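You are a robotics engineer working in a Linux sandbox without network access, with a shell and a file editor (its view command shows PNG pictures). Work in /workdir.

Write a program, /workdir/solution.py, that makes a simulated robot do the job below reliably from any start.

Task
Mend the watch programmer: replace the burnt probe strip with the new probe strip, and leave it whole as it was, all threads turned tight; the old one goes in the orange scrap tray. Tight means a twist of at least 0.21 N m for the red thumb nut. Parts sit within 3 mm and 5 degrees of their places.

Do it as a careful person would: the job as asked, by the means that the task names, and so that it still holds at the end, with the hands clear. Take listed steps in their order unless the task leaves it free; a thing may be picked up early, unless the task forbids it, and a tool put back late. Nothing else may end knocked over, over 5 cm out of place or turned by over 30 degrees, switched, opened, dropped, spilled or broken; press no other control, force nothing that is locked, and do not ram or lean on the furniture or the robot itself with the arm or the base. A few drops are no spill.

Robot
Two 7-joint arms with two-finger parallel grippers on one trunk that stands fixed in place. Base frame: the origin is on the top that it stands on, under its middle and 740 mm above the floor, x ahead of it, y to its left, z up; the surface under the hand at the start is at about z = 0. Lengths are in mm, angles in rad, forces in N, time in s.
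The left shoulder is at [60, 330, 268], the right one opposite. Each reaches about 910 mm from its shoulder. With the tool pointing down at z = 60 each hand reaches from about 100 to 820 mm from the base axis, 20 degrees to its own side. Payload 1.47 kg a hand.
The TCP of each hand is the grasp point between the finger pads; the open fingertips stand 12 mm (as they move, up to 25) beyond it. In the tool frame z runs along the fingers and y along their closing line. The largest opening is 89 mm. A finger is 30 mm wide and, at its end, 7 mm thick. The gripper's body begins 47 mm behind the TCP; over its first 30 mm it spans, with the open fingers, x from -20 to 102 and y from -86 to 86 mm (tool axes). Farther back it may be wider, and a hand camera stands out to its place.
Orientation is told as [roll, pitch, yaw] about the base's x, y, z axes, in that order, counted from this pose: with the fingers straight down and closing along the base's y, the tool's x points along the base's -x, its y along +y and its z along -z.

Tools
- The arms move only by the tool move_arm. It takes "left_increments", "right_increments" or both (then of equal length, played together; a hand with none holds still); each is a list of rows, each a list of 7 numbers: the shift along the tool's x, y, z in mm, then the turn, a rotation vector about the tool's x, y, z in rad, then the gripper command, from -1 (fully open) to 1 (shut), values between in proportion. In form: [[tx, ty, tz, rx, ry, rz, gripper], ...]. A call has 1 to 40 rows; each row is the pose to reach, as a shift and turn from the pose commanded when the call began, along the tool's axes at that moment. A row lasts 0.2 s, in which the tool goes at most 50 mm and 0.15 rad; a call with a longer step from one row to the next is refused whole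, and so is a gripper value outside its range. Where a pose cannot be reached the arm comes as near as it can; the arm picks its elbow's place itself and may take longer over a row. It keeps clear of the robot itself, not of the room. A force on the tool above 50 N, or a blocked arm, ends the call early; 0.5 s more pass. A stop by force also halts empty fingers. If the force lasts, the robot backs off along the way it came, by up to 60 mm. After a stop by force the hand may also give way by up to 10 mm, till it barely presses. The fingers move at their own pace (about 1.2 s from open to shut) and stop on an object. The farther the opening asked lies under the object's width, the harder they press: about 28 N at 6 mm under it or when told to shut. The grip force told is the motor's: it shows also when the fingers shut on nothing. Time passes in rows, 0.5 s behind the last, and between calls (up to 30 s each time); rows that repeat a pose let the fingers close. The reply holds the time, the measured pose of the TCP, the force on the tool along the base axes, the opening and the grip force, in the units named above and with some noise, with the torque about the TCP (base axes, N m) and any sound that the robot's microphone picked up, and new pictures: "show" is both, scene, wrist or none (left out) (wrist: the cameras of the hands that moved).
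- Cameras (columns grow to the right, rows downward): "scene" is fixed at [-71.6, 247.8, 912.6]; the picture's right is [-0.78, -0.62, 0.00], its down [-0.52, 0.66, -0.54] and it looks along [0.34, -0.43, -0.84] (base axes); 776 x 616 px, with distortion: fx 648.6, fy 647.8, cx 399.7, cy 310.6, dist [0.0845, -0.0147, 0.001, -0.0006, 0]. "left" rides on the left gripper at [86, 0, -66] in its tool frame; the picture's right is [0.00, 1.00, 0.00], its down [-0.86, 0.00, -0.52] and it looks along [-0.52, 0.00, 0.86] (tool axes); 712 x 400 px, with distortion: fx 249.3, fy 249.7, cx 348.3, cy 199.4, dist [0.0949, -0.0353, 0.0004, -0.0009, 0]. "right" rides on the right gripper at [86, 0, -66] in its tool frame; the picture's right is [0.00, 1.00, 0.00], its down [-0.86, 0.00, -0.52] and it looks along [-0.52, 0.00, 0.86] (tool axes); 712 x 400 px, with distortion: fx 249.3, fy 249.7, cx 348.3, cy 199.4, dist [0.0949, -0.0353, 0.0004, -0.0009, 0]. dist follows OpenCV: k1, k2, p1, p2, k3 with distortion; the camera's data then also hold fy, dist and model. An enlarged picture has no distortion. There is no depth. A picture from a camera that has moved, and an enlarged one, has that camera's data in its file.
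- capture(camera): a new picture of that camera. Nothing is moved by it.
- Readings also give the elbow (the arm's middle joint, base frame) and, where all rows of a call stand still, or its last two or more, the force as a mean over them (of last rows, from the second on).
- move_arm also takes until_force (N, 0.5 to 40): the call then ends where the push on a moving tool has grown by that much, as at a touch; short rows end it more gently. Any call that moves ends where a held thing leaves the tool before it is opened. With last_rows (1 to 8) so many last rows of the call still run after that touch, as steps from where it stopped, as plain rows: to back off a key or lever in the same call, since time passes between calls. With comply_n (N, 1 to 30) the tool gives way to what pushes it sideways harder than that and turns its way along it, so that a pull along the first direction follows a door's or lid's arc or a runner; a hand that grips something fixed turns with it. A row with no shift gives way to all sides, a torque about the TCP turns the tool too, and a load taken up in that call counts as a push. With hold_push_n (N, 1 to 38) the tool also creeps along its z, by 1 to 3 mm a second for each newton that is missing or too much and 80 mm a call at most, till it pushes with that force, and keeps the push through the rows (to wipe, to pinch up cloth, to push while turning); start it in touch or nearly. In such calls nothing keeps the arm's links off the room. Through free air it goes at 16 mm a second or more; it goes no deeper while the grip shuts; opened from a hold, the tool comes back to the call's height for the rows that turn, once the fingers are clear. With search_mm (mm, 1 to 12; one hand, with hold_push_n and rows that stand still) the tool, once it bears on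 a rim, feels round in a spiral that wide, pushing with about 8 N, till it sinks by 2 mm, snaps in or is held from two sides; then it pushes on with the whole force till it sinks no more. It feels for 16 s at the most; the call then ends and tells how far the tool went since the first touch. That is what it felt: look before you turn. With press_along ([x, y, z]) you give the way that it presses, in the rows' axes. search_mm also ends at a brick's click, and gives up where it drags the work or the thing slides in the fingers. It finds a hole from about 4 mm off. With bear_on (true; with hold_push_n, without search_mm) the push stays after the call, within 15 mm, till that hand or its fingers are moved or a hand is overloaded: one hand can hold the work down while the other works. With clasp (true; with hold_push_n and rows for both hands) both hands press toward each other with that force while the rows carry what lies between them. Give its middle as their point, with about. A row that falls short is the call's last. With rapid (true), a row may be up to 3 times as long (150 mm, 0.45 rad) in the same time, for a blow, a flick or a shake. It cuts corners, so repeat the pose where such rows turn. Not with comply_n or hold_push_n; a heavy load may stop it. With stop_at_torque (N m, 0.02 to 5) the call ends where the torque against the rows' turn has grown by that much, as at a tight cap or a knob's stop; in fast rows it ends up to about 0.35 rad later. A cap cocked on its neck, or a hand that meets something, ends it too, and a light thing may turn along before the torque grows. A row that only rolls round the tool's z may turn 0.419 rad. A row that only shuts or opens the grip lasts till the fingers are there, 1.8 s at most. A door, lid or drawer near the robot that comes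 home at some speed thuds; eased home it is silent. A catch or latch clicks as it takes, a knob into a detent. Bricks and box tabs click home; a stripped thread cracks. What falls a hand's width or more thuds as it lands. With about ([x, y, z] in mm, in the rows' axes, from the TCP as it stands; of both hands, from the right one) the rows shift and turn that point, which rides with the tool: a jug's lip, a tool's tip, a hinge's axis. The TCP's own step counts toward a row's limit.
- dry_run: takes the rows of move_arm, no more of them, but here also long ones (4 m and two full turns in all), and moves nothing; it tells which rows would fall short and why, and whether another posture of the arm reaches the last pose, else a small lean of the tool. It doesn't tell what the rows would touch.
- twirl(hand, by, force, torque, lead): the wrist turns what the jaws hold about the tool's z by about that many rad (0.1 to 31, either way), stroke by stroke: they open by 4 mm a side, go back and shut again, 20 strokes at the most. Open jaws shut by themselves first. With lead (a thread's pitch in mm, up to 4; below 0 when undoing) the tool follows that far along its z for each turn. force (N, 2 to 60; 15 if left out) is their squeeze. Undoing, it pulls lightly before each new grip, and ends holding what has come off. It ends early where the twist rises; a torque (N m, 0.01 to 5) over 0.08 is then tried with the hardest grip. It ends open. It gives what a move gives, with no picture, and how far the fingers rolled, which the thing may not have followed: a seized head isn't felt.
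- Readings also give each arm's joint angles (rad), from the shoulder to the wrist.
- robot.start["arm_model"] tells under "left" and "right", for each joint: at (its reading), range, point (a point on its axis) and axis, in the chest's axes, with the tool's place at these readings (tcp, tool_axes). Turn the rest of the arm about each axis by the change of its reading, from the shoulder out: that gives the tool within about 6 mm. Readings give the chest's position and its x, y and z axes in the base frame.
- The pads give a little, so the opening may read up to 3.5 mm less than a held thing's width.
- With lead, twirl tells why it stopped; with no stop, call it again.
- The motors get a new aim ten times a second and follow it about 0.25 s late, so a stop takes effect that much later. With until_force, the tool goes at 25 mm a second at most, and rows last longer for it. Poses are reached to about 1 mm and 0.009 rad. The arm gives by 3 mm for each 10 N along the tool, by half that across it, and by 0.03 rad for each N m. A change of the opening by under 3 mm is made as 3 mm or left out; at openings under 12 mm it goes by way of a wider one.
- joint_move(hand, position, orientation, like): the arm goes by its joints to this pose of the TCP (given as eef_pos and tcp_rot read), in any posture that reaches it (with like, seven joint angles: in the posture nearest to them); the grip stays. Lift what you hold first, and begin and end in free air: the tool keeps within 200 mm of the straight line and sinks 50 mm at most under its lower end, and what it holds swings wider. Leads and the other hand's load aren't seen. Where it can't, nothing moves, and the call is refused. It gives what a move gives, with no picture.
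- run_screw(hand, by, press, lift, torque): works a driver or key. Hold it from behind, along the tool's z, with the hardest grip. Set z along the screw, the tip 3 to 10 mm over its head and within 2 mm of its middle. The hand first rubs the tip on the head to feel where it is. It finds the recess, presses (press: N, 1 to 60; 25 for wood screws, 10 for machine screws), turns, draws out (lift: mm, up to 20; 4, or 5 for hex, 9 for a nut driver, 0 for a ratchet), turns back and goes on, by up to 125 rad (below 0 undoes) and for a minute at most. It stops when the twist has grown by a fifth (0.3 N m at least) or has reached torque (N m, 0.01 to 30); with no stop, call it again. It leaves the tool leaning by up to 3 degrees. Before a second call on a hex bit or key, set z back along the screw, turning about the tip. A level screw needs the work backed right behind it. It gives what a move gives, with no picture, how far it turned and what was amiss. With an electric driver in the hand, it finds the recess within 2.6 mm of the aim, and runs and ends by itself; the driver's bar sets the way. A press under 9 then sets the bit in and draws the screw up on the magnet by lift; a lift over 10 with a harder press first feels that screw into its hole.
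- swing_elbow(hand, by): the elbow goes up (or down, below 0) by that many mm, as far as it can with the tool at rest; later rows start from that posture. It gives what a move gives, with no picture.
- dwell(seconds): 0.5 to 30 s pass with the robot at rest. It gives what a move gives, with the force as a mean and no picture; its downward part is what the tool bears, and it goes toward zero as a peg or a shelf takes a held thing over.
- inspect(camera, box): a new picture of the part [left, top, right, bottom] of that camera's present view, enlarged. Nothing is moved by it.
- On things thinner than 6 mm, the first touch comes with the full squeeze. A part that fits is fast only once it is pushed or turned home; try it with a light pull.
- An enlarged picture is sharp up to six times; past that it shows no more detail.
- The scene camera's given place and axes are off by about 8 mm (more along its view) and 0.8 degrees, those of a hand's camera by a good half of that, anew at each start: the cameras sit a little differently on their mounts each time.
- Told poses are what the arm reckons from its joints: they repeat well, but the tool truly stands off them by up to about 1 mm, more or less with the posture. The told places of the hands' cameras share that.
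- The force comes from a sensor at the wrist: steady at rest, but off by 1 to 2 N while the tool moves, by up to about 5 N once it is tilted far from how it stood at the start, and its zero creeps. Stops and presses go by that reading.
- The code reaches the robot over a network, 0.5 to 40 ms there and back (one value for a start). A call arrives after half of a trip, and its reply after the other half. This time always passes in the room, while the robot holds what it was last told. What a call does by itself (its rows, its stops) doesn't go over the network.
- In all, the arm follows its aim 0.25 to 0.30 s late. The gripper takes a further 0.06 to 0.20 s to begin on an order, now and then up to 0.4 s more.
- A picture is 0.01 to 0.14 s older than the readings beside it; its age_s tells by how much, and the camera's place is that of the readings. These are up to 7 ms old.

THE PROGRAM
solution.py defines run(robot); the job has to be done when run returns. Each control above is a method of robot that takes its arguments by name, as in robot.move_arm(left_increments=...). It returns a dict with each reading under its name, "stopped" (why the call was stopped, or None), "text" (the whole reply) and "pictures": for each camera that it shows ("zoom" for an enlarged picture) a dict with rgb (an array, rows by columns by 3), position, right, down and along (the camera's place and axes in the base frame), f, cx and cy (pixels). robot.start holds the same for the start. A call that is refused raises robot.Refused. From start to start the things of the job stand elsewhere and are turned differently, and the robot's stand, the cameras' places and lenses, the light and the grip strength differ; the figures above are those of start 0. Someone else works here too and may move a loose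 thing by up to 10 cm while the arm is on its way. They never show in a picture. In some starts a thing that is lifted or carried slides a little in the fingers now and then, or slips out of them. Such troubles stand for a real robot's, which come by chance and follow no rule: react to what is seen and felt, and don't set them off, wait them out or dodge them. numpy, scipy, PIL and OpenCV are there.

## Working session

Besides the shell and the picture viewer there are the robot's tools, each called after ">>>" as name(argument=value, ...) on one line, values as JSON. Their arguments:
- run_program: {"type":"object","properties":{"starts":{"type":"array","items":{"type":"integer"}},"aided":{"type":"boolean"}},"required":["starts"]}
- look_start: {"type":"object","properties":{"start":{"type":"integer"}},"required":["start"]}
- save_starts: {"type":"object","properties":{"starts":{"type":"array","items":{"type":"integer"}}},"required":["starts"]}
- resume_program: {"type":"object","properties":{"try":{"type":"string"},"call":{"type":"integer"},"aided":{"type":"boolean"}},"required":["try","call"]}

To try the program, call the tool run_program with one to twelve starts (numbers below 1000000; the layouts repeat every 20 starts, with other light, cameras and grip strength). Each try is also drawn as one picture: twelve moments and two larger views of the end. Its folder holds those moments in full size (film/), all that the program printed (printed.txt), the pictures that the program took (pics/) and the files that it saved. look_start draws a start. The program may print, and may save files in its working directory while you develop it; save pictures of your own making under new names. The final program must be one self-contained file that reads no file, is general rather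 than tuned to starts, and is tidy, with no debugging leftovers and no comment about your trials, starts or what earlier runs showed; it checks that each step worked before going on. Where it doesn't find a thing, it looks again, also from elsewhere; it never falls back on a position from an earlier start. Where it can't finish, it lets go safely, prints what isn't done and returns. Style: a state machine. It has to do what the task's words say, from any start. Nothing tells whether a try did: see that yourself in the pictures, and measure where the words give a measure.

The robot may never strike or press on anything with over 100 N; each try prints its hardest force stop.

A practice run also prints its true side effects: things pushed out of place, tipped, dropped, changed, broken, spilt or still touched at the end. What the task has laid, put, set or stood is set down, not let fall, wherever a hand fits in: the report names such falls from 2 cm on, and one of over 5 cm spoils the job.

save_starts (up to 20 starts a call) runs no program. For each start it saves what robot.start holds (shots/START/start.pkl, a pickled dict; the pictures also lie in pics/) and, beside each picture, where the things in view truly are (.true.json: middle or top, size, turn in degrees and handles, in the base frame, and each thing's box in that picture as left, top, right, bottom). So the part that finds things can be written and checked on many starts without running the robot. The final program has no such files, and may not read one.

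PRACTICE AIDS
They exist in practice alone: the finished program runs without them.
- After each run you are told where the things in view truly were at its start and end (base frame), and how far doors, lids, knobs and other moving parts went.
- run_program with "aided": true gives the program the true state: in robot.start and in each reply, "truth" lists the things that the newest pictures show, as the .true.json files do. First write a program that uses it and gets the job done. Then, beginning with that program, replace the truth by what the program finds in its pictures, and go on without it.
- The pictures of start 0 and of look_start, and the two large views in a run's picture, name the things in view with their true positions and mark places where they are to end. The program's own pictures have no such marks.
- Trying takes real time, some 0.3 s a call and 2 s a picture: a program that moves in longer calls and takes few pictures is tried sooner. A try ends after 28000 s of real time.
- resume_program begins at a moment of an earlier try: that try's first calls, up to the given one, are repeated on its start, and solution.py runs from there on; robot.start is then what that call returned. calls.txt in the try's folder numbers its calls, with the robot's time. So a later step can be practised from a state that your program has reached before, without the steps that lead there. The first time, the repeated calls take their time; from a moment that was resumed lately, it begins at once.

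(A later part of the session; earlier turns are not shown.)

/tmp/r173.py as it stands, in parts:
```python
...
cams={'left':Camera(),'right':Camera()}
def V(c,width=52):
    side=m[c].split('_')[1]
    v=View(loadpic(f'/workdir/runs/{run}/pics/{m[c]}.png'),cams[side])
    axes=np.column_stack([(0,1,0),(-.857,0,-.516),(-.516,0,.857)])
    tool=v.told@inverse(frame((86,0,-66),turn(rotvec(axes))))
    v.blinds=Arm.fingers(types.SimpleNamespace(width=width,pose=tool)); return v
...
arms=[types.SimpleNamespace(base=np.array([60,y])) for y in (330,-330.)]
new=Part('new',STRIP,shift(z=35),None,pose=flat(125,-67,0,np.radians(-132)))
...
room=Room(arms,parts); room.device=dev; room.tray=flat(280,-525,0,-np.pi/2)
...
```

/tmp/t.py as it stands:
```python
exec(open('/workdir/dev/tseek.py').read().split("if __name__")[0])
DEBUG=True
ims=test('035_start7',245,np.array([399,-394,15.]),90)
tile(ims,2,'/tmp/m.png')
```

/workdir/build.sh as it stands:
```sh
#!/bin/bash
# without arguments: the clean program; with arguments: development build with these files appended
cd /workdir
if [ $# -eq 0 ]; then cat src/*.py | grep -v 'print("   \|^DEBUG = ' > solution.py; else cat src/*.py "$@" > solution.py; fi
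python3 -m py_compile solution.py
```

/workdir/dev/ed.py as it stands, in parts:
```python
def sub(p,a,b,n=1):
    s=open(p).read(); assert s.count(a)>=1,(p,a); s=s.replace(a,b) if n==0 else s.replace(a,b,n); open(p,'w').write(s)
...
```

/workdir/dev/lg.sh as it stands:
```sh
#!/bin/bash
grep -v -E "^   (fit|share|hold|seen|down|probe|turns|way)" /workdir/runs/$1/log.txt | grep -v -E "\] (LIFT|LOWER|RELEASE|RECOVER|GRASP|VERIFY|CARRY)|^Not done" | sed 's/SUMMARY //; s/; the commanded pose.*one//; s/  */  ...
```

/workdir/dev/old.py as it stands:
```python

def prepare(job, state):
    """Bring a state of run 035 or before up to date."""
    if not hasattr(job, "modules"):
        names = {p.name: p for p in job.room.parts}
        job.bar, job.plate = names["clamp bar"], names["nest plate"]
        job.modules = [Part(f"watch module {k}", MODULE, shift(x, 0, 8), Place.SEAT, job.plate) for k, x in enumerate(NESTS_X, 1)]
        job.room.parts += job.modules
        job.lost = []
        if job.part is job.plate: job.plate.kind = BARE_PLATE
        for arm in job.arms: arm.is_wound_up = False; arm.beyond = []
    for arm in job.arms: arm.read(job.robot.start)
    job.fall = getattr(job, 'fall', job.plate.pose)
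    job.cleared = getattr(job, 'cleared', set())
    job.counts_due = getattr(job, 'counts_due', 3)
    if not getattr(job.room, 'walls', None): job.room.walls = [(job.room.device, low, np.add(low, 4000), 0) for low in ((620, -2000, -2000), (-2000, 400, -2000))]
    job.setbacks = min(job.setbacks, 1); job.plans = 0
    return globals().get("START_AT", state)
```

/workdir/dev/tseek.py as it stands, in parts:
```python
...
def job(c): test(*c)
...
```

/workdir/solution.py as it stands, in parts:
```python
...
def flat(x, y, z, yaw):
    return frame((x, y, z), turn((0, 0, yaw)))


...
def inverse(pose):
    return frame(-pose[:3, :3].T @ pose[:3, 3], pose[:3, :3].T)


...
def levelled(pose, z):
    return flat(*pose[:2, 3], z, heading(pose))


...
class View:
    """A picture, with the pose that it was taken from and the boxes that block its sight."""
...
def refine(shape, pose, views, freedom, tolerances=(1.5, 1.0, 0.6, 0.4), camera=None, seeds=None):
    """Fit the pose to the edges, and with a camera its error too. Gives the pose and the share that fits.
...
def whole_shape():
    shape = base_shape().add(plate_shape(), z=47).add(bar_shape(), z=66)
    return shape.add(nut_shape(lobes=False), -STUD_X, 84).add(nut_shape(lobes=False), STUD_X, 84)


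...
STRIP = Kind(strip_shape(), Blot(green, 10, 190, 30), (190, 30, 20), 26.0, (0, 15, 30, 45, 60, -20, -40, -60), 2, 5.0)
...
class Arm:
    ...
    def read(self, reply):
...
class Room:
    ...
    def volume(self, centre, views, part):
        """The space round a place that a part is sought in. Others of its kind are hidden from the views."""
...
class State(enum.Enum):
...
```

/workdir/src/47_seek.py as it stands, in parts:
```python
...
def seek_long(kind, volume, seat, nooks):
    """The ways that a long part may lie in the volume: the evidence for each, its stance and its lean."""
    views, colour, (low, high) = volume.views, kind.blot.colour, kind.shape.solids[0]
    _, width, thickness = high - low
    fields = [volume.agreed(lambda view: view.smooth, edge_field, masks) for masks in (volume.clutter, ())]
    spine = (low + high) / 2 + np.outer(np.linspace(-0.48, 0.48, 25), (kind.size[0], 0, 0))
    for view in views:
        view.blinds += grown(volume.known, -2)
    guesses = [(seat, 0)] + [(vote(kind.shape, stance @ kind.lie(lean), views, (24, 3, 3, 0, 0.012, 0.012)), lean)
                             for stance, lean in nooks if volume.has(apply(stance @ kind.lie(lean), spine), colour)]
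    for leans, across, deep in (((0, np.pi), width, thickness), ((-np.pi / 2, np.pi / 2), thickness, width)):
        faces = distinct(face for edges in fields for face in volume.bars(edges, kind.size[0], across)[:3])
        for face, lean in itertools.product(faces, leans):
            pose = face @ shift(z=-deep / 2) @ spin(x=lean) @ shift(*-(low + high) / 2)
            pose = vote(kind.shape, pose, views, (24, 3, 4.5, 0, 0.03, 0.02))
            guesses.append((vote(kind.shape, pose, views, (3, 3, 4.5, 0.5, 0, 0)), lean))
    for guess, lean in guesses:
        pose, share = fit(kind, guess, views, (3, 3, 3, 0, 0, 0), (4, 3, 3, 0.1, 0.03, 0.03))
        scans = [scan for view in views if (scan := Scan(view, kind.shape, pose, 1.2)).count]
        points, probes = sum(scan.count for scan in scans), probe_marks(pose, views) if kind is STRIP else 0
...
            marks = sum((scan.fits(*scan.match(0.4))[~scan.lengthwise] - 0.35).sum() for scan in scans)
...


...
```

View /tmp/m.png

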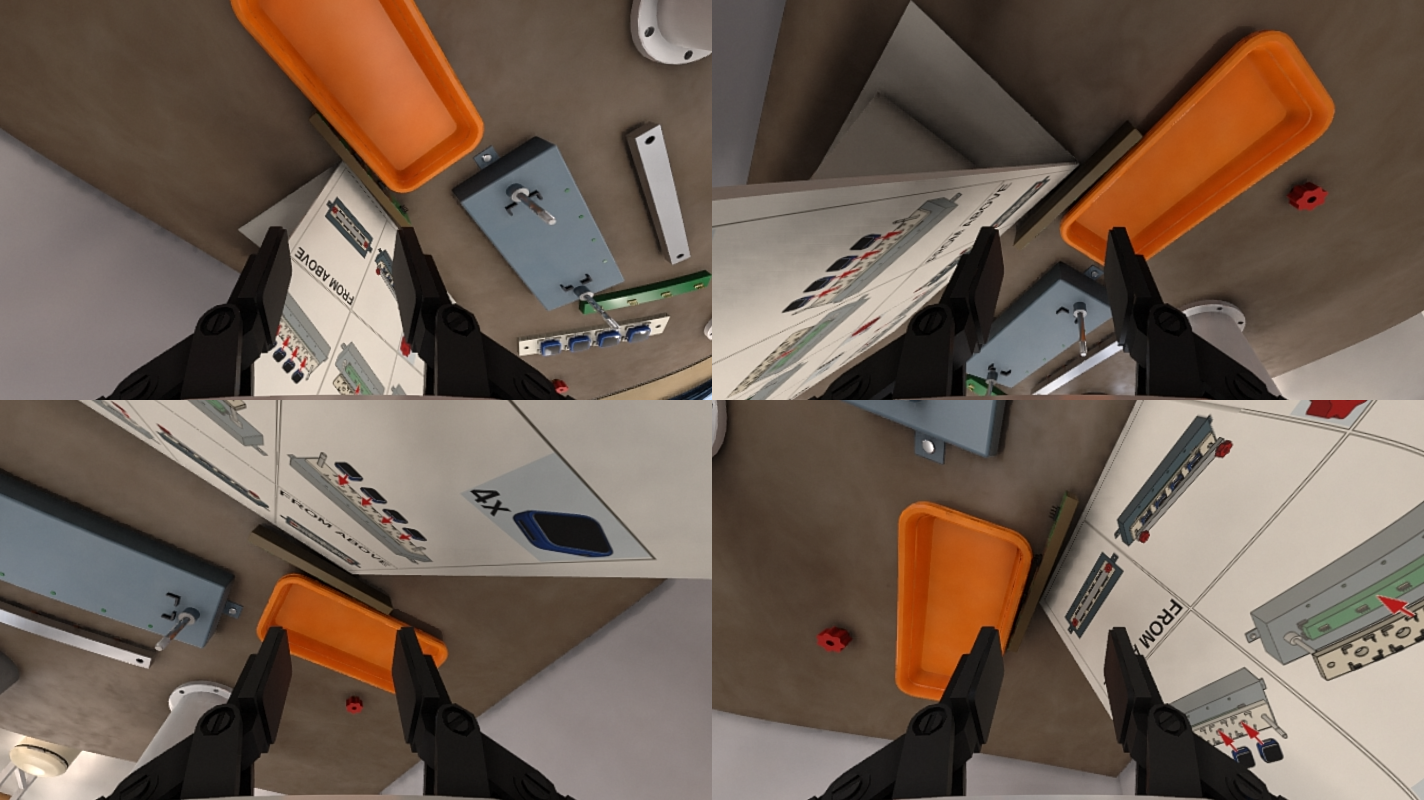

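```bash
cd /workdir && cat > /tmp/e.py <<'E'
exec(open('/workdir/dev/ed.py').read())
K='/workdir/src/47_seek.py'
sub(K, '    views, colour, (low, high) = volume.views, kind.blot.colour, kind.shape.solids[0]\n', '    views, colour, (low, high) = volume.views, green if kind is STRIP else not_brown, kind.shape.solids[0]\n')
E
python3 /tmp/e.py; python3 dev/lint.py; python3 /tmp/t.py | tail -1 | cut -c1-200
cat > /tmp/mk.py <<'E'
exec(open('/tmp/r173.py').read())
out={}
for side,close in (('left',()),('right',(39,41))):
    cs=(19,21,23,25) if side=='left' else (30,32,34,36)
    pose,share=refine(whole_shape(),dev,[V(c,89) for c in cs+close+close],(3,3,0,0,0,0.02),camera=cams[side])
    out[side]=(cams[side].error.tolist(),cams[side].table.tolist(),pose.tolist()); print(share,pose[:2,3])
open('/workdir/dev/fix173.py','w').write('''
CAL=%r
LEAF=%r
_prep = prepare
def prepare(job, state):
    _prep(job, state); room = job.room
    for a in job.arms:
        e, t, p = CAL[a.side]; a.camera.error = np.array(e); a.camera.table = np.array(t, np.float32); job.device_for[a] = np.array(p)
        a.aim = a.pose; a.opening = a.width; a.beyond = []
        a.mount = inverse(a.pose) @ View(job.robot.capture(camera=a.side)["pictures"][a.side], a.camera).told
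    room.device = job.device_for[job.arms[1]]; room.leaflet = np.array(LEAF)
    names = {p.name: p for p in room.parts}
    for n, (x, y, t) in {"left thumb nut": (368, 200, -146), "right thumb nut": (144, -568, 123), "clamp bar": (337, -183, -90), "nest plate": (289, 120, -68)}.items():
        names[n].pose = flat(x, y, 0, np.radians(t))
    job.arm, job.part = job.arms[1], job.new
    job.new.place = None; job.fall = job.new.pose = levelled(job.arm.pose, 40); job.holding = False; job.counts_due = 3; job.setbacks = 1
    job.parked = {job.arms[0]}
    return State.FIND
'''%(out,room.leaflet.tolist()))
E
python3 /tmp/mk.py; dev/res.sh "060_start153:262" "$(cat dev/fix173.py)"; tail -22 solution.py | cut -c1-150
```

```text
OK  035_start7 245 burnt pro [ 399. -394.   15.] 90 28s | ev   63 x0.80 lean  1.6 tilt 0.01 err [6. 1. 2.] | ev   46 x0.80 lean -1.6 tilt 0.01 err [3. 1. 1.]
0.813857614721698 [ 229.93 -205.87]
0.8069445822602976 [ 230.8  -204.18]
    if not getattr(job.room, 'walls', None): job.room.walls = [(job.room.device, low, np.add(low, 4000), 0) for low in ((620, -2000, -2000), (-2000, 4
    job.setbacks = min(job.setbacks, 1); job.plans = 0
    return globals().get("START_AT", state)
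RESUME=[('cut/060_start153_262', 262)]

CAL={'left': ([1.5719471534799272, 1.697485403096762, 2.0121127628183504, 0.004721357857345248, -0.007913387087367042, -0.006150537312248116], [100.96
LEAF=[[-0.055923190065670675, 0.9984350739096053, 0.0, 400.299718829091], [-0.9984350739096053, -0.05592319006567067, 0.0, -221.01124472755117], [0.0,
_prep = prepare
def prepare(job, state):
    _prep(job, state); room = job.room
    for a in job.arms:
        e, t, p = CAL[a.side]; a.camera.error = np.array(e); a.camera.table = np.array(t, np.float32); job.device_for[a] = np.array(p)
        a.aim = a.pose; a.opening = a.width; a.beyond = []
        a.mount = inverse(a.pose) @ View(job.robot.capture(camera=a.side)["pictures"][a.side], a.camera).told
    room.device = job.device_for[job.arms[1]]; room.leaflet = np.array(LEAF)
    names = {p.name: p for p in room.parts}
    for n, (x, y, t) in {"left thumb nut": (368, 200, -146), "right thumb nut": (144, -568, 123), "clamp bar": (337, -183, -90), "nest plate": (289, 1
        names[n].pose = flat(x, y, 0, np.radians(t))
    job.arm, job.part = job.arms[1], job.new
    job.new.place = None; job.fall = job.new.pose = levelled(job.arm.pose, 40); job.holding = False; job.counts_due = 3; job.setbacks = 1
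    job.parked = {job.arms[0]}
    return State.FIND
```

>>> resume_program(try="072_start173", call=223, aided=true)

```text
start 173: the program ran to its end; ended at 1808 s after 386 calls; force stops 0; side effects: none; picture: runs/073_start173/film.png
truly, at the start (base frame, mm): new probe strip middle [222.0, 23.0, 10.0], turned 123.0 degrees; nest plate middle [230.0, -205.0, 53.0], turned -90.0 degrees; clamp bar middle [230.0, -205.0, 75.0], turned -90.0 degrees; blue watch module middle [230.0, -130.0, 60.0], turned -90.0 degrees; blue watch module middle [230.0, -180.0, 60.0], turned -90.0 degrees; blue watch module middle [230.0, -230.0, 60.0], turned -90.0 degrees; blue watch module middle [230.0, -280.0, 60.0], turned -90.0 degrees; red thumb nut middle [230.0, -90.0, 93.0], turned -90.0 degrees; red thumb nut middle [230.0, -320.0, 93.0], turned -90.0 degrees; orange scrap tray top [280.0, -525.0, 4.0], turned -90.0 degrees; orange scrap tray middle [280.0, -525.0, 17.0], turned -90.0 degrees; leaflet middle [497.0, -229.0, 133.0], turned -94.0 degrees
truly, at the end (base frame, mm): new probe strip middle [354.0, 314.0, 9.0], turned 158.0 degrees; nest plate middle [289.0, 120.0, 6.0], turned -68.0 degrees; clamp bar middle [337.0, -183.0, 9.0], turned -90.0 degrees; blue watch module middle [261.0, 189.0, 14.0], turned -68.0 degrees; blue watch module middle [280.0, 143.0, 14.0], turned -68.0 degrees; blue watch module middle [299.0, 97.0, 14.0], turned -68.0 degrees; blue watch module middle [318.0, 51.0, 14.0], turned -68.0 degrees; red thumb nut middle [368.0, 200.0, 10.0], turned -146.0 degrees; red thumb nut middle [144.0, -568.0, 10.0], turned 123.0 degrees; burnt probe strip middle [280.0, -525.0, 14.0], turned -90.0 degrees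; orange scrap tray top [280.0, -525.0, 4.0], turned -90.0 degrees
Setback in SEARCH: the new probe strip is nowhere to be seen
SUMMARY calls 648 clock 1808 MB 244 left ['new probe strip in its seat']
```

```bash
cd /workdir; dev/lg.sh 073_start173 220 | tail -80; cat dev/fix173.py; cat dev/res.sh
```

```text
resumed cut/060_start153_262 262 miss 326.0
[264 0s] FIND 
exam False None lean 3.1 tilt 0.00 [ 123. -160. 8.] ([123.0, -159.0, 9.0], 152)
[283 508s] SEARCH 
      3 exam False None lean 3.1 tilt 0.00 [ 123. -160. 8.] ([123.0, -159.0, 9.0], 152)
Setback in SEARCH: the new probe strip is nowhere to be seen
[329 693s] FIND 
exam False None lean 3.1 tilt 0.00 [ 123. -160. 8.] ([123.0, -159.0, 9.0], 152)
[338 714s] SEARCH 
      3 exam False None lean 3.1 tilt 0.00 [ 123. -160. 8.] ([123.0, -159.0, 9.0], 152)
Setback in SEARCH: the new probe strip is nowhere to be seen
[383 898s] FIND 
exam False None lean 3.1 tilt 0.00 [ 123. -160. 8.] ([123.0, -159.0, 9.0], 152)
[392 920s] SEARCH 
      3 exam False None lean 3.1 tilt 0.00 [ 123. -160. 8.] ([123.0, -159.0, 9.0], 152)
Setback in SEARCH: the new probe strip is nowhere to be seen
[436 1102s] FIND 
exam False None lean 3.1 tilt 0.00 [ 123. -160. 8.] ([123.0, -159.0, 9.0], 152)
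[445 1125s] SEARCH 
      3 exam False None lean 3.1 tilt 0.00 [ 123. -160. 8.] ([123.0, -159.0, 9.0], 152)
Setback in SEARCH: the new probe strip is nowhere to be seen
[489 1311s] FIND 
exam True None lean 3.1 tilt 0.45 [ 123. -158. 11.] ([123.0, -159.0, 9.0], 152)
[496 1328s] MAKE_ROOM 
[496 1328s] PUSH 
Setback in PUSH: no hand gets at the new probe strip
[498 1354s] FIND 
exam True None lean 3.1 tilt 0.00 [ 123. -159. 7.] ([123.0, -159.0, 9.0], 152)
[504 1368s] SIGHT new probe strip left tool [ 0. -0.] roll -0.4 -> TABLE [ 96. -136.] 68 roll -0.5
 !! 508 left hand out of reach, approached as far as the arm can: row 4 (row 4: the arm would meet the other arm; short by 12.0 mm and 0.0 rad)
 !! 509 left hand out of reach, approached as far as the arm can: row 1 (row 1: the arm would meet the other arm; short by 12.0 mm and 0.0 rad)
Setback in SIGHT: the left arm falls short
[511 1402s] FIND 
 !! 512 left hand out of reach, approached as far as the arm can: row 2 (row 2: the arm would meet the other arm; short by 5.0 mm and 0.0 rad)
 !! 513 left hand out of reach, approached as far as the arm can: row 1 (row 1: the arm would meet the other arm; short by 3.0 mm and 0.0 rad)
exam True None lean 3.1 tilt 0.09 [ 124. -159. 10.] ([123.0, -159.0, 9.0], 152)
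[519 1414s] SIGHT new probe strip left tool [ 0. -0.] roll -0.4 -> TABLE [ 96. -136.] 68 roll -0.5
[520 1444s] PICK_UP 
[528 1453s] TURN_OVER 
Setback in TURN_OVER: the right fingers don't get the new probe strip
[545 1490s] FIND 
exam True None lean 3.1 tilt 0.00 [349. 310. 8.] ([351.0, 313.0, 9.0], 152)
[553 1504s] SIGHT new probe strip left tool [-40. 0.] roll -0.3 -> TABLE [352. 312.] 158 roll -0.3
[554 1536s] PICK_UP 
[569 1555s] FIND 
exam True None lean 3.1 tilt 0.00 [351. 310. 8.] ([353.0, 312.0, 9.0], 152)
[577 1569s] SIGHT new probe strip left tool [-40. 0.] roll -0.3 -> TABLE [352. 312.] 158 roll -0.3
[578 1599s] PICK_UP 
[593 1619s] FIND 
exam False None lean 3.1 tilt 0.00 [352. 312. 8.] ([354.0, 314.0, 9.0], 152)
[601 1633s] SEARCH 
      3 exam False None lean 3.1 tilt 0.00 [352. 312. 8.] ([354.0, 314.0, 9.0], 152)
Setback in SEARCH: the new probe strip is nowhere to be seen
[646 1803s] WITHDRAW 
ELBOW [('left', 567, 513, 590), ('right', 506, 241, 271)] 13
calls 648 clock 1808 MB 244 left ['new probe strip in its seat']

CAL={'left': ([1.5719471534799272, 1.697485403096762, 2.0121127628183504, 0.004721357857345248, -0.007913387087367042, -0.006150537312248116], [100.9639892578125, 90.29703521728516, 79.7945556640625], [[0.0021240653529968527, 0.9999977441706436, 3.1504890718154137e-12, 229.92844070269118], [-0.9999977441706436, 0.0021240653529968536, -6.788142576843858e-12, -205.87386932949502], [-6.794819108635002e-12, -3.136063506391002e-12, 0.9999999999999996, -4.6526422218715584e-12], [0.0, 0.0, 0.0, 1.0]]), 'right': ([-4.4486000806383625, 3.574939263140507, 3.799794201329966, -0.007131933751063793, -0.0024970080226462783, 0.0028455389297775335], [80.62860107421875, 71.2674789428711, 61.55296325683594], [[0.007232258766041969, 0.9999738468745775, 7.252301675905871e-12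, 230.7952802233043], [-0.9999738468745774, 0.007232258766041968, -8.81294336672592e-12, -204.18499097203542], [-8.865163403082255e-12, -7.1883745186319026e-12, 0.9999999999999998, 1.492427173365256e-11], [0.0, 0.0, 0.0, 1.0]])}
LEAF=[[-0.055923190065670675, 0.9984350739096053, 0.0, 400.299718829091], [-0.9984350739096053, -0.05592319006567067, 0.0, -221.01124472755117], [0.0, 0.0, 0.9999999999999999, 0.0], [0.0, 0.0, 0.0, 1.0]]
_prep = prepare
def prepare(job, state):
    _prep(job, state); room = job.room
    for a in job.arms:
        e, t, p = CAL[a.side]; a.camera.error = np.array(e); a.camera.table = np.array(t, np.float32); job.device_for[a] = np.array(p)
        a.aim = a.pose; a.opening = a.width; a.beyond = []
        a.mount = inverse(a.pose) @ View(job.robot.capture(camera=a.side)["pictures"][a.side], a.camera).told
    room.device = job.device_for[job.arms[1]]; room.leaflet = np.array(LEAF)
    names = {p.name: p for p in room.parts}
    for n, (x, y, t) in {"left thumb nut": (368, 200, -146), "right thumb nut": (144, -568, 123), "clamp bar": (337, -183, -90), "nest plate": (289, 120, -68)}.items():
        names[n].pose = flat(x, y, 0, np.radians(t))
    job.arm, job.part = job.arms[1], job.new
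    job.new.place = None; job.fall = job.new.pose = levelled(job.arm.pose, 40); job.holding = False; job.counts_due = 3; job.setbacks = 1
    job.parked = {job.arms[0]}
    return State.FIND
#!/bin/bash
# dev/res.sh "RUN:CALL RUN:CALL" [python lines...]: build for a resume; cuts down the state files for that
cd /workdir; python3 - "$1" > /tmp/res.py <<'PY'
import sys,pickle,os
out=[]
for a in sys.argv[1].split():
    r,c=a.split(':'); c=int(c); d=f'/workdir/runs/cut/{r}_{c}'
    if not os.path.exists(d+'/states.pkl'):
        os.makedirs(d,exist_ok=True); s=pickle.load(open(f'/workdir/runs/{r}/states.pkl','rb'))
        pickle.dump({-1:s.get(-1,{}),c:s[c]},open(d+'/states.pkl','wb'))
    out.append((f'cut/{r}_{c}',c))
print('RESUME=%r'%out)
PY
shift; for l in "$@"; do echo "$l" >> /tmp/res.py; done
echo "DROP_CHANCE=0" > /tmp/nodrop.py
./build.sh dev/debug.py dev/drop.py /tmp/nodrop.py dev/old.py /tmp/res.py
```

```bash
cd /workdir; cat src/47_seek.py
```

```text
# ---------------------------------------------------------------- finding a part that has fallen

class Volume:
    """The space above a piece of the table, as a chart on many levels, but for what known boxes fill.

    clutter holds the boxes whose edges may be taken for those of the part.
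    """

    CELL, RISE = 2.0, 4.0

    def __init__(self, centre, views, known, clutter, is_over_table, reach=230):
        self.chart = Chart.around(centre, reach, self.CELL)
        self.levels = np.arange(4, 140, self.RISE)
        self.views, self.known, self.clutter = views, known, grown(clutter, 4)
        self.open = [self.is_open(self.chart.points + level * UP) & is_over_table(self.chart.points)
                     for level in self.levels]

    def is_open(self, points):
        return ~is_within(points, grown(self.known, 3))

    def agreed(self, picture_of, measure=lambda chart: chart, masks=()):
        """The mean over the views of a measure on their charts. It is strongest on the level that a thing is on."""
        looks = [(view, picture_of(view).astype(np.float32), view.clear(masks)) for view in self.views]
        layers = []
        for level, is_open in zip(self.levels, self.open):
            total = count = np.float32(0)
            for view, picture, clear in looks:
                pixels = view.project(self.chart.points + level * UP)
                seen = view.sample(clear, pixels) > 0.99
                total, count = total + measure(view.sample(picture, pixels)) * seen, count + seen
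            layers.append(total * is_open / np.maximum(count, 2))
        return np.dstack(layers)

    def has(self, points, colour):
        """Whether there is something of the colour at these points, other than a known thing or the backdrop."""
        looks = [[view.sample(each(view).astype(np.float32), view.project(points)[None])[0, view.sees(points)]
                  for view in self.views] for each in (backdrop, colour)]
        plain, coloured = (np.concatenate(amounts) > 0.5 for amounts in looks)
        return (is_within(points, self.known).mean() < 0.25 and (~plain).sum() > 0.8 * len(points)
                and coloured.sum() > 0.3 * len(points))

    def bars(self, edges, length, width):
        """The best places for two parallel edges so long and so far apart: poses midway between them."""
        piece, stride, pad = 32, 8, 14
        steps = np.arange(len(edges)) * self.CELL - len(edges) * self.CELL / 2
        grid = np.stack(np.meshgrid(steps, steps, [0.0], indexing="ij"), -1)[:, :, 0]
        middles = np.arange(piece - length, length - piece + 8, 2 * piece) / 2
        half, found = round(width / 2 / self.CELL), []
        for yaw in np.arange(0, np.pi, 0.03):
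            turned = flat(*self.chart.points.mean((0, 1)), yaw)
            along = -(self.chart.at(edges, apply(turned, grid)) * np.exp(-2j * yaw).astype(edges.dtype)).real
            pieces = ndimage.uniform_filter1d(along, int(piece / self.CELL), axis=0)[::int(stride / self.CELL)]
            left, right = np.roll(pieces, half, 1), np.roll(pieces, -half, 1)
            pairs = np.pad(np.minimum(left, right) + (left + right) / 2, ((pad, pad), (0, 0), (pad, pad)))
            for slope in np.linspace(-0.45, 0.45, 19):
                direction = np.cos(slope) / stride, np.sin(slope) / self.RISE
                starts = pad + np.rint(np.outer(middles, direction)).astype(int)
                scores = sum(pairs[i:i + len(pieces), :, k:k + len(self.levels)] for i, k in starts)
                i, j, k = np.unravel_index(scores.argmax(), scores.shape)
                middle = shift(steps[0] + i * stride, steps[j], self.levels[k])
                found.append((scores[i, j, k], turned @ middle @ spin(y=-slope)))
        return distinct(pose for _, pose in sorted(found, key=lambda pair: -pair[0])[:200])


DEBUG = False
def distinct(poses):
    """Those of these poses of a long thing that don't lie along an earlier one."""
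    kept = []
    for pose in poses:
        if all(np.abs(apply(inverse(other) @ pose, [(-60, 0, 0), (60, 0, 0)])[:, 1:]).max() > 8 for other in kept):
            kept.append(pose)
    return kept


def edge_field(chart):
    """A chart's steps in colour as complex numbers: up to 1 in size, at twice the angle of their direction."""
    gx, gy = np.gradient(chart, axis=(0, 1))
    doubled = ((gx + 1j * gy) ** 2).sum(2)
    return ndimage.gaussian_filter(doubled / (np.abs(doubled) + 60), 0.7).astype(np.complex64)


def probe_marks(pose, views):
    """How many more of the new strip's brass probes show than are missing, if it has this pose."""
    patches = apply(pose, [[(x + dx, y, 14) for dx in (-4, 0, 4) for y in range(-4, 5, 2)] for x in NESTS_X])
    marks = 0
    for view in views:
        amounts = view.sample((brass(view) * (1 - green(view))).astype(np.float32), view.project(patches)).max(1)
        marks += np.sign(amounts - 0.25)[view.sees(patches, [(pose, *STRIP.shape.solids[0])]).all(1)].sum()
    return marks


def seek_long(kind, volume, seat, nooks):
    """The ways that a long part may lie in the volume: the evidence for each, its stance and its lean."""
    views, colour, (low, high) = volume.views, green if kind is STRIP else not_brown, kind.shape.solids[0]
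    _, width, thickness = high - low
    fields = [volume.agreed(lambda view: view.smooth, edge_field, masks) for masks in (volume.clutter, ())]
    spine = (low + high) / 2 + np.outer(np.linspace(-0.48, 0.48, 25), (kind.size[0], 0, 0))
    for view in views:
        view.blinds += grown(volume.known, -2)
    guesses = [(seat, 0)] + [(vote(kind.shape, stance @ kind.lie(lean), views, (24, 3, 3, 0, 0.012, 0.012)), lean)
                             for stance, lean in nooks if volume.has(apply(stance @ kind.lie(lean), spine), colour)]
    for leans, across, deep in (((0, np.pi), width, thickness), ((-np.pi / 2, np.pi / 2), thickness, width)):
        faces = distinct(face for edges in fields for face in volume.bars(edges, kind.size[0], across)[:3])
        for face, lean in itertools.product(faces, leans):
            pose = face @ shift(z=-deep / 2) @ spin(x=lean) @ shift(*-(low + high) / 2)
            pose = vote(kind.shape, pose, views, (24, 3, 4.5, 0, 0.03, 0.02))
            guesses.append((vote(kind.shape, pose, views, (3, 3, 4.5, 0.5, 0, 0)), lean))
    for guess, lean in guesses:
        pose, share = fit(kind, guess, views, (3, 3, 3, 0, 0, 0), (4, 3, 3, 0.1, 0.03, 0.03))
        scans = [scan for view in views if (scan := Scan(view, kind.shape, pose, 1.2)).count]
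        points, probes = sum(scan.count for scan in scans), probe_marks(pose, views) if kind is STRIP else 0
        if DEBUG: print("     ", round(share, 2), points, volume.has(apply(pose, spine), colour), lean, apply(pose, (0, 0, kind.size[2] / 2)).round(), round(tilt(pose), 2))
        if share > FAIR_FIT and points > 120 and probes >= 0 and volume.has(apply(pose, spine), colour):
            marks = sum((scan.fits(*scan.match(0.4))[~scan.lengthwise] - 0.35).sum() for scan in scans)
            yield 200 * (share - 0.4) + marks + 3 * probes, pose @ inverse(kind.lie(lean)), lean


def seek_small(kind, volume):
    """How a small part lies where the volume has most of its colour: the evidence, its stance and its lean."""
    sketch, half = kind.sketch, 32
    amount = ndimage.gaussian_filter(volume.agreed(kind.blot.colour), 9 / np.array([volume.CELL] * 2 + [volume.RISE]))
    amount /= 1 + np.linalg.norm(volume.chart.points - volume.chart.points.mean((0, 1)), axis=2)[..., None] / 300
    i, j, k = np.unravel_index(amount.argmax(), amount.shape)
    spot = volume.chart.points[i, j] + volume.levels[k] * UP
    places = spot + 1.5 * (np.indices((33, 33, 17)).reshape(3, -1).T - (16, 16, 10))
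    places, looks, found = places[volume.is_open(places) & (places[:, 2] > 3)], [], []
    for view in volume.views:
        middle, clear = view.project(spot), view.clear()
        if 0 < view.sample(clear, middle[None, None]).item():
            pictures = [(2 * colour(view).astype(np.float32) - 1) * clear for colour in sketch.colours]
            patches = [cv2.getRectSubPix(picture, (4 * half + 1,) * 2, middle.tolist()) for picture in pictures]
            pixel_area = (np.linalg.norm(view.pose[:3, 3] - spot) / view.focal[0]) ** 2
            looks.append((view, patches, (view.project(places) - middle + half)[None], pixel_area))
    if len(looks) < 2 or not len(places):
        return
    for lean, own in itertools.product(np.linspace(0, np.pi, 17), sketch.turns):
        for yaw in np.linspace(0, 2 * np.pi, int(32 * np.sin(lean)) + 1, endpoint=False):
            pose, area = flat(*spot, yaw) @ spin(y=lean) @ spin(z=own) @ shift(z=-sketch.middle), 0
            for view, patches, pixels, pixel_area in looks:
                masks = sketch.draw(view, pose, half)
                matches = sum(cv2.matchTemplate(*pair, cv2.TM_CCORR) for pair in zip(patches, masks))
                area = area + view.sample(matches, pixels)[0] * pixel_area / len(looks)
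            foot = places[area.argmax()] - apply(kind.lie(lean), sketch.middle * UP)
            found.append((area.max(), flat(*foot, yaw + own * np.cos(lean) * (np.sin(lean) < 0.5)), lean))
    area, stance, lean = max(found, key=lambda way: way[0])
    if DEBUG: print("     small", spot, round(area), stance[:3, 3], round(np.degrees(heading(stance))), round(lean, 2))
    rests = [rest for rest in sketch.rests if (tilt(rest) < 2) == (lean < 2)]
    if area > 200 and rests:    # slight leans show better in the edges than in the colours
        centre = shift(*apply(stance @ kind.lie(lean), sketch.middle * UP))
        spans, freedom = (4.5, 4.5, 6, 0.1, 0.1, 0.4 * (kind is MODULE)), (3, 3, 3, 0.1, 0.1, 0.1)
        pose, share = max((fit(kind, centre @ rest @ shift(z=-sketch.middle), volume.views, spans, freedom)
                           for rest in rests), key=lambda pair: pair[1])
        if DEBUG: print("     share", round(share, 2), round(tilt(pose), 2))
        if share > (GOOD_FIT if 1.1 < lean < 2 else 0.45):
            lean = tilt(pose)
            if np.sin(lean) < 0.39:
                lean = np.pi * (lean > 2)
                yield area, pose @ inverse(kind.lie(lean)), lean
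            else:
                toward = flat(*apply(pose, sketch.middle * UP), np.arctan2(pose[1, 2], pose[0, 2]))
                yield area, toward @ shift(*-apply(kind.lie(lean), sketch.middle * UP)), lean
            return
    if area > 500:
        yield area, stance, lean * (lean > 0.5)
```

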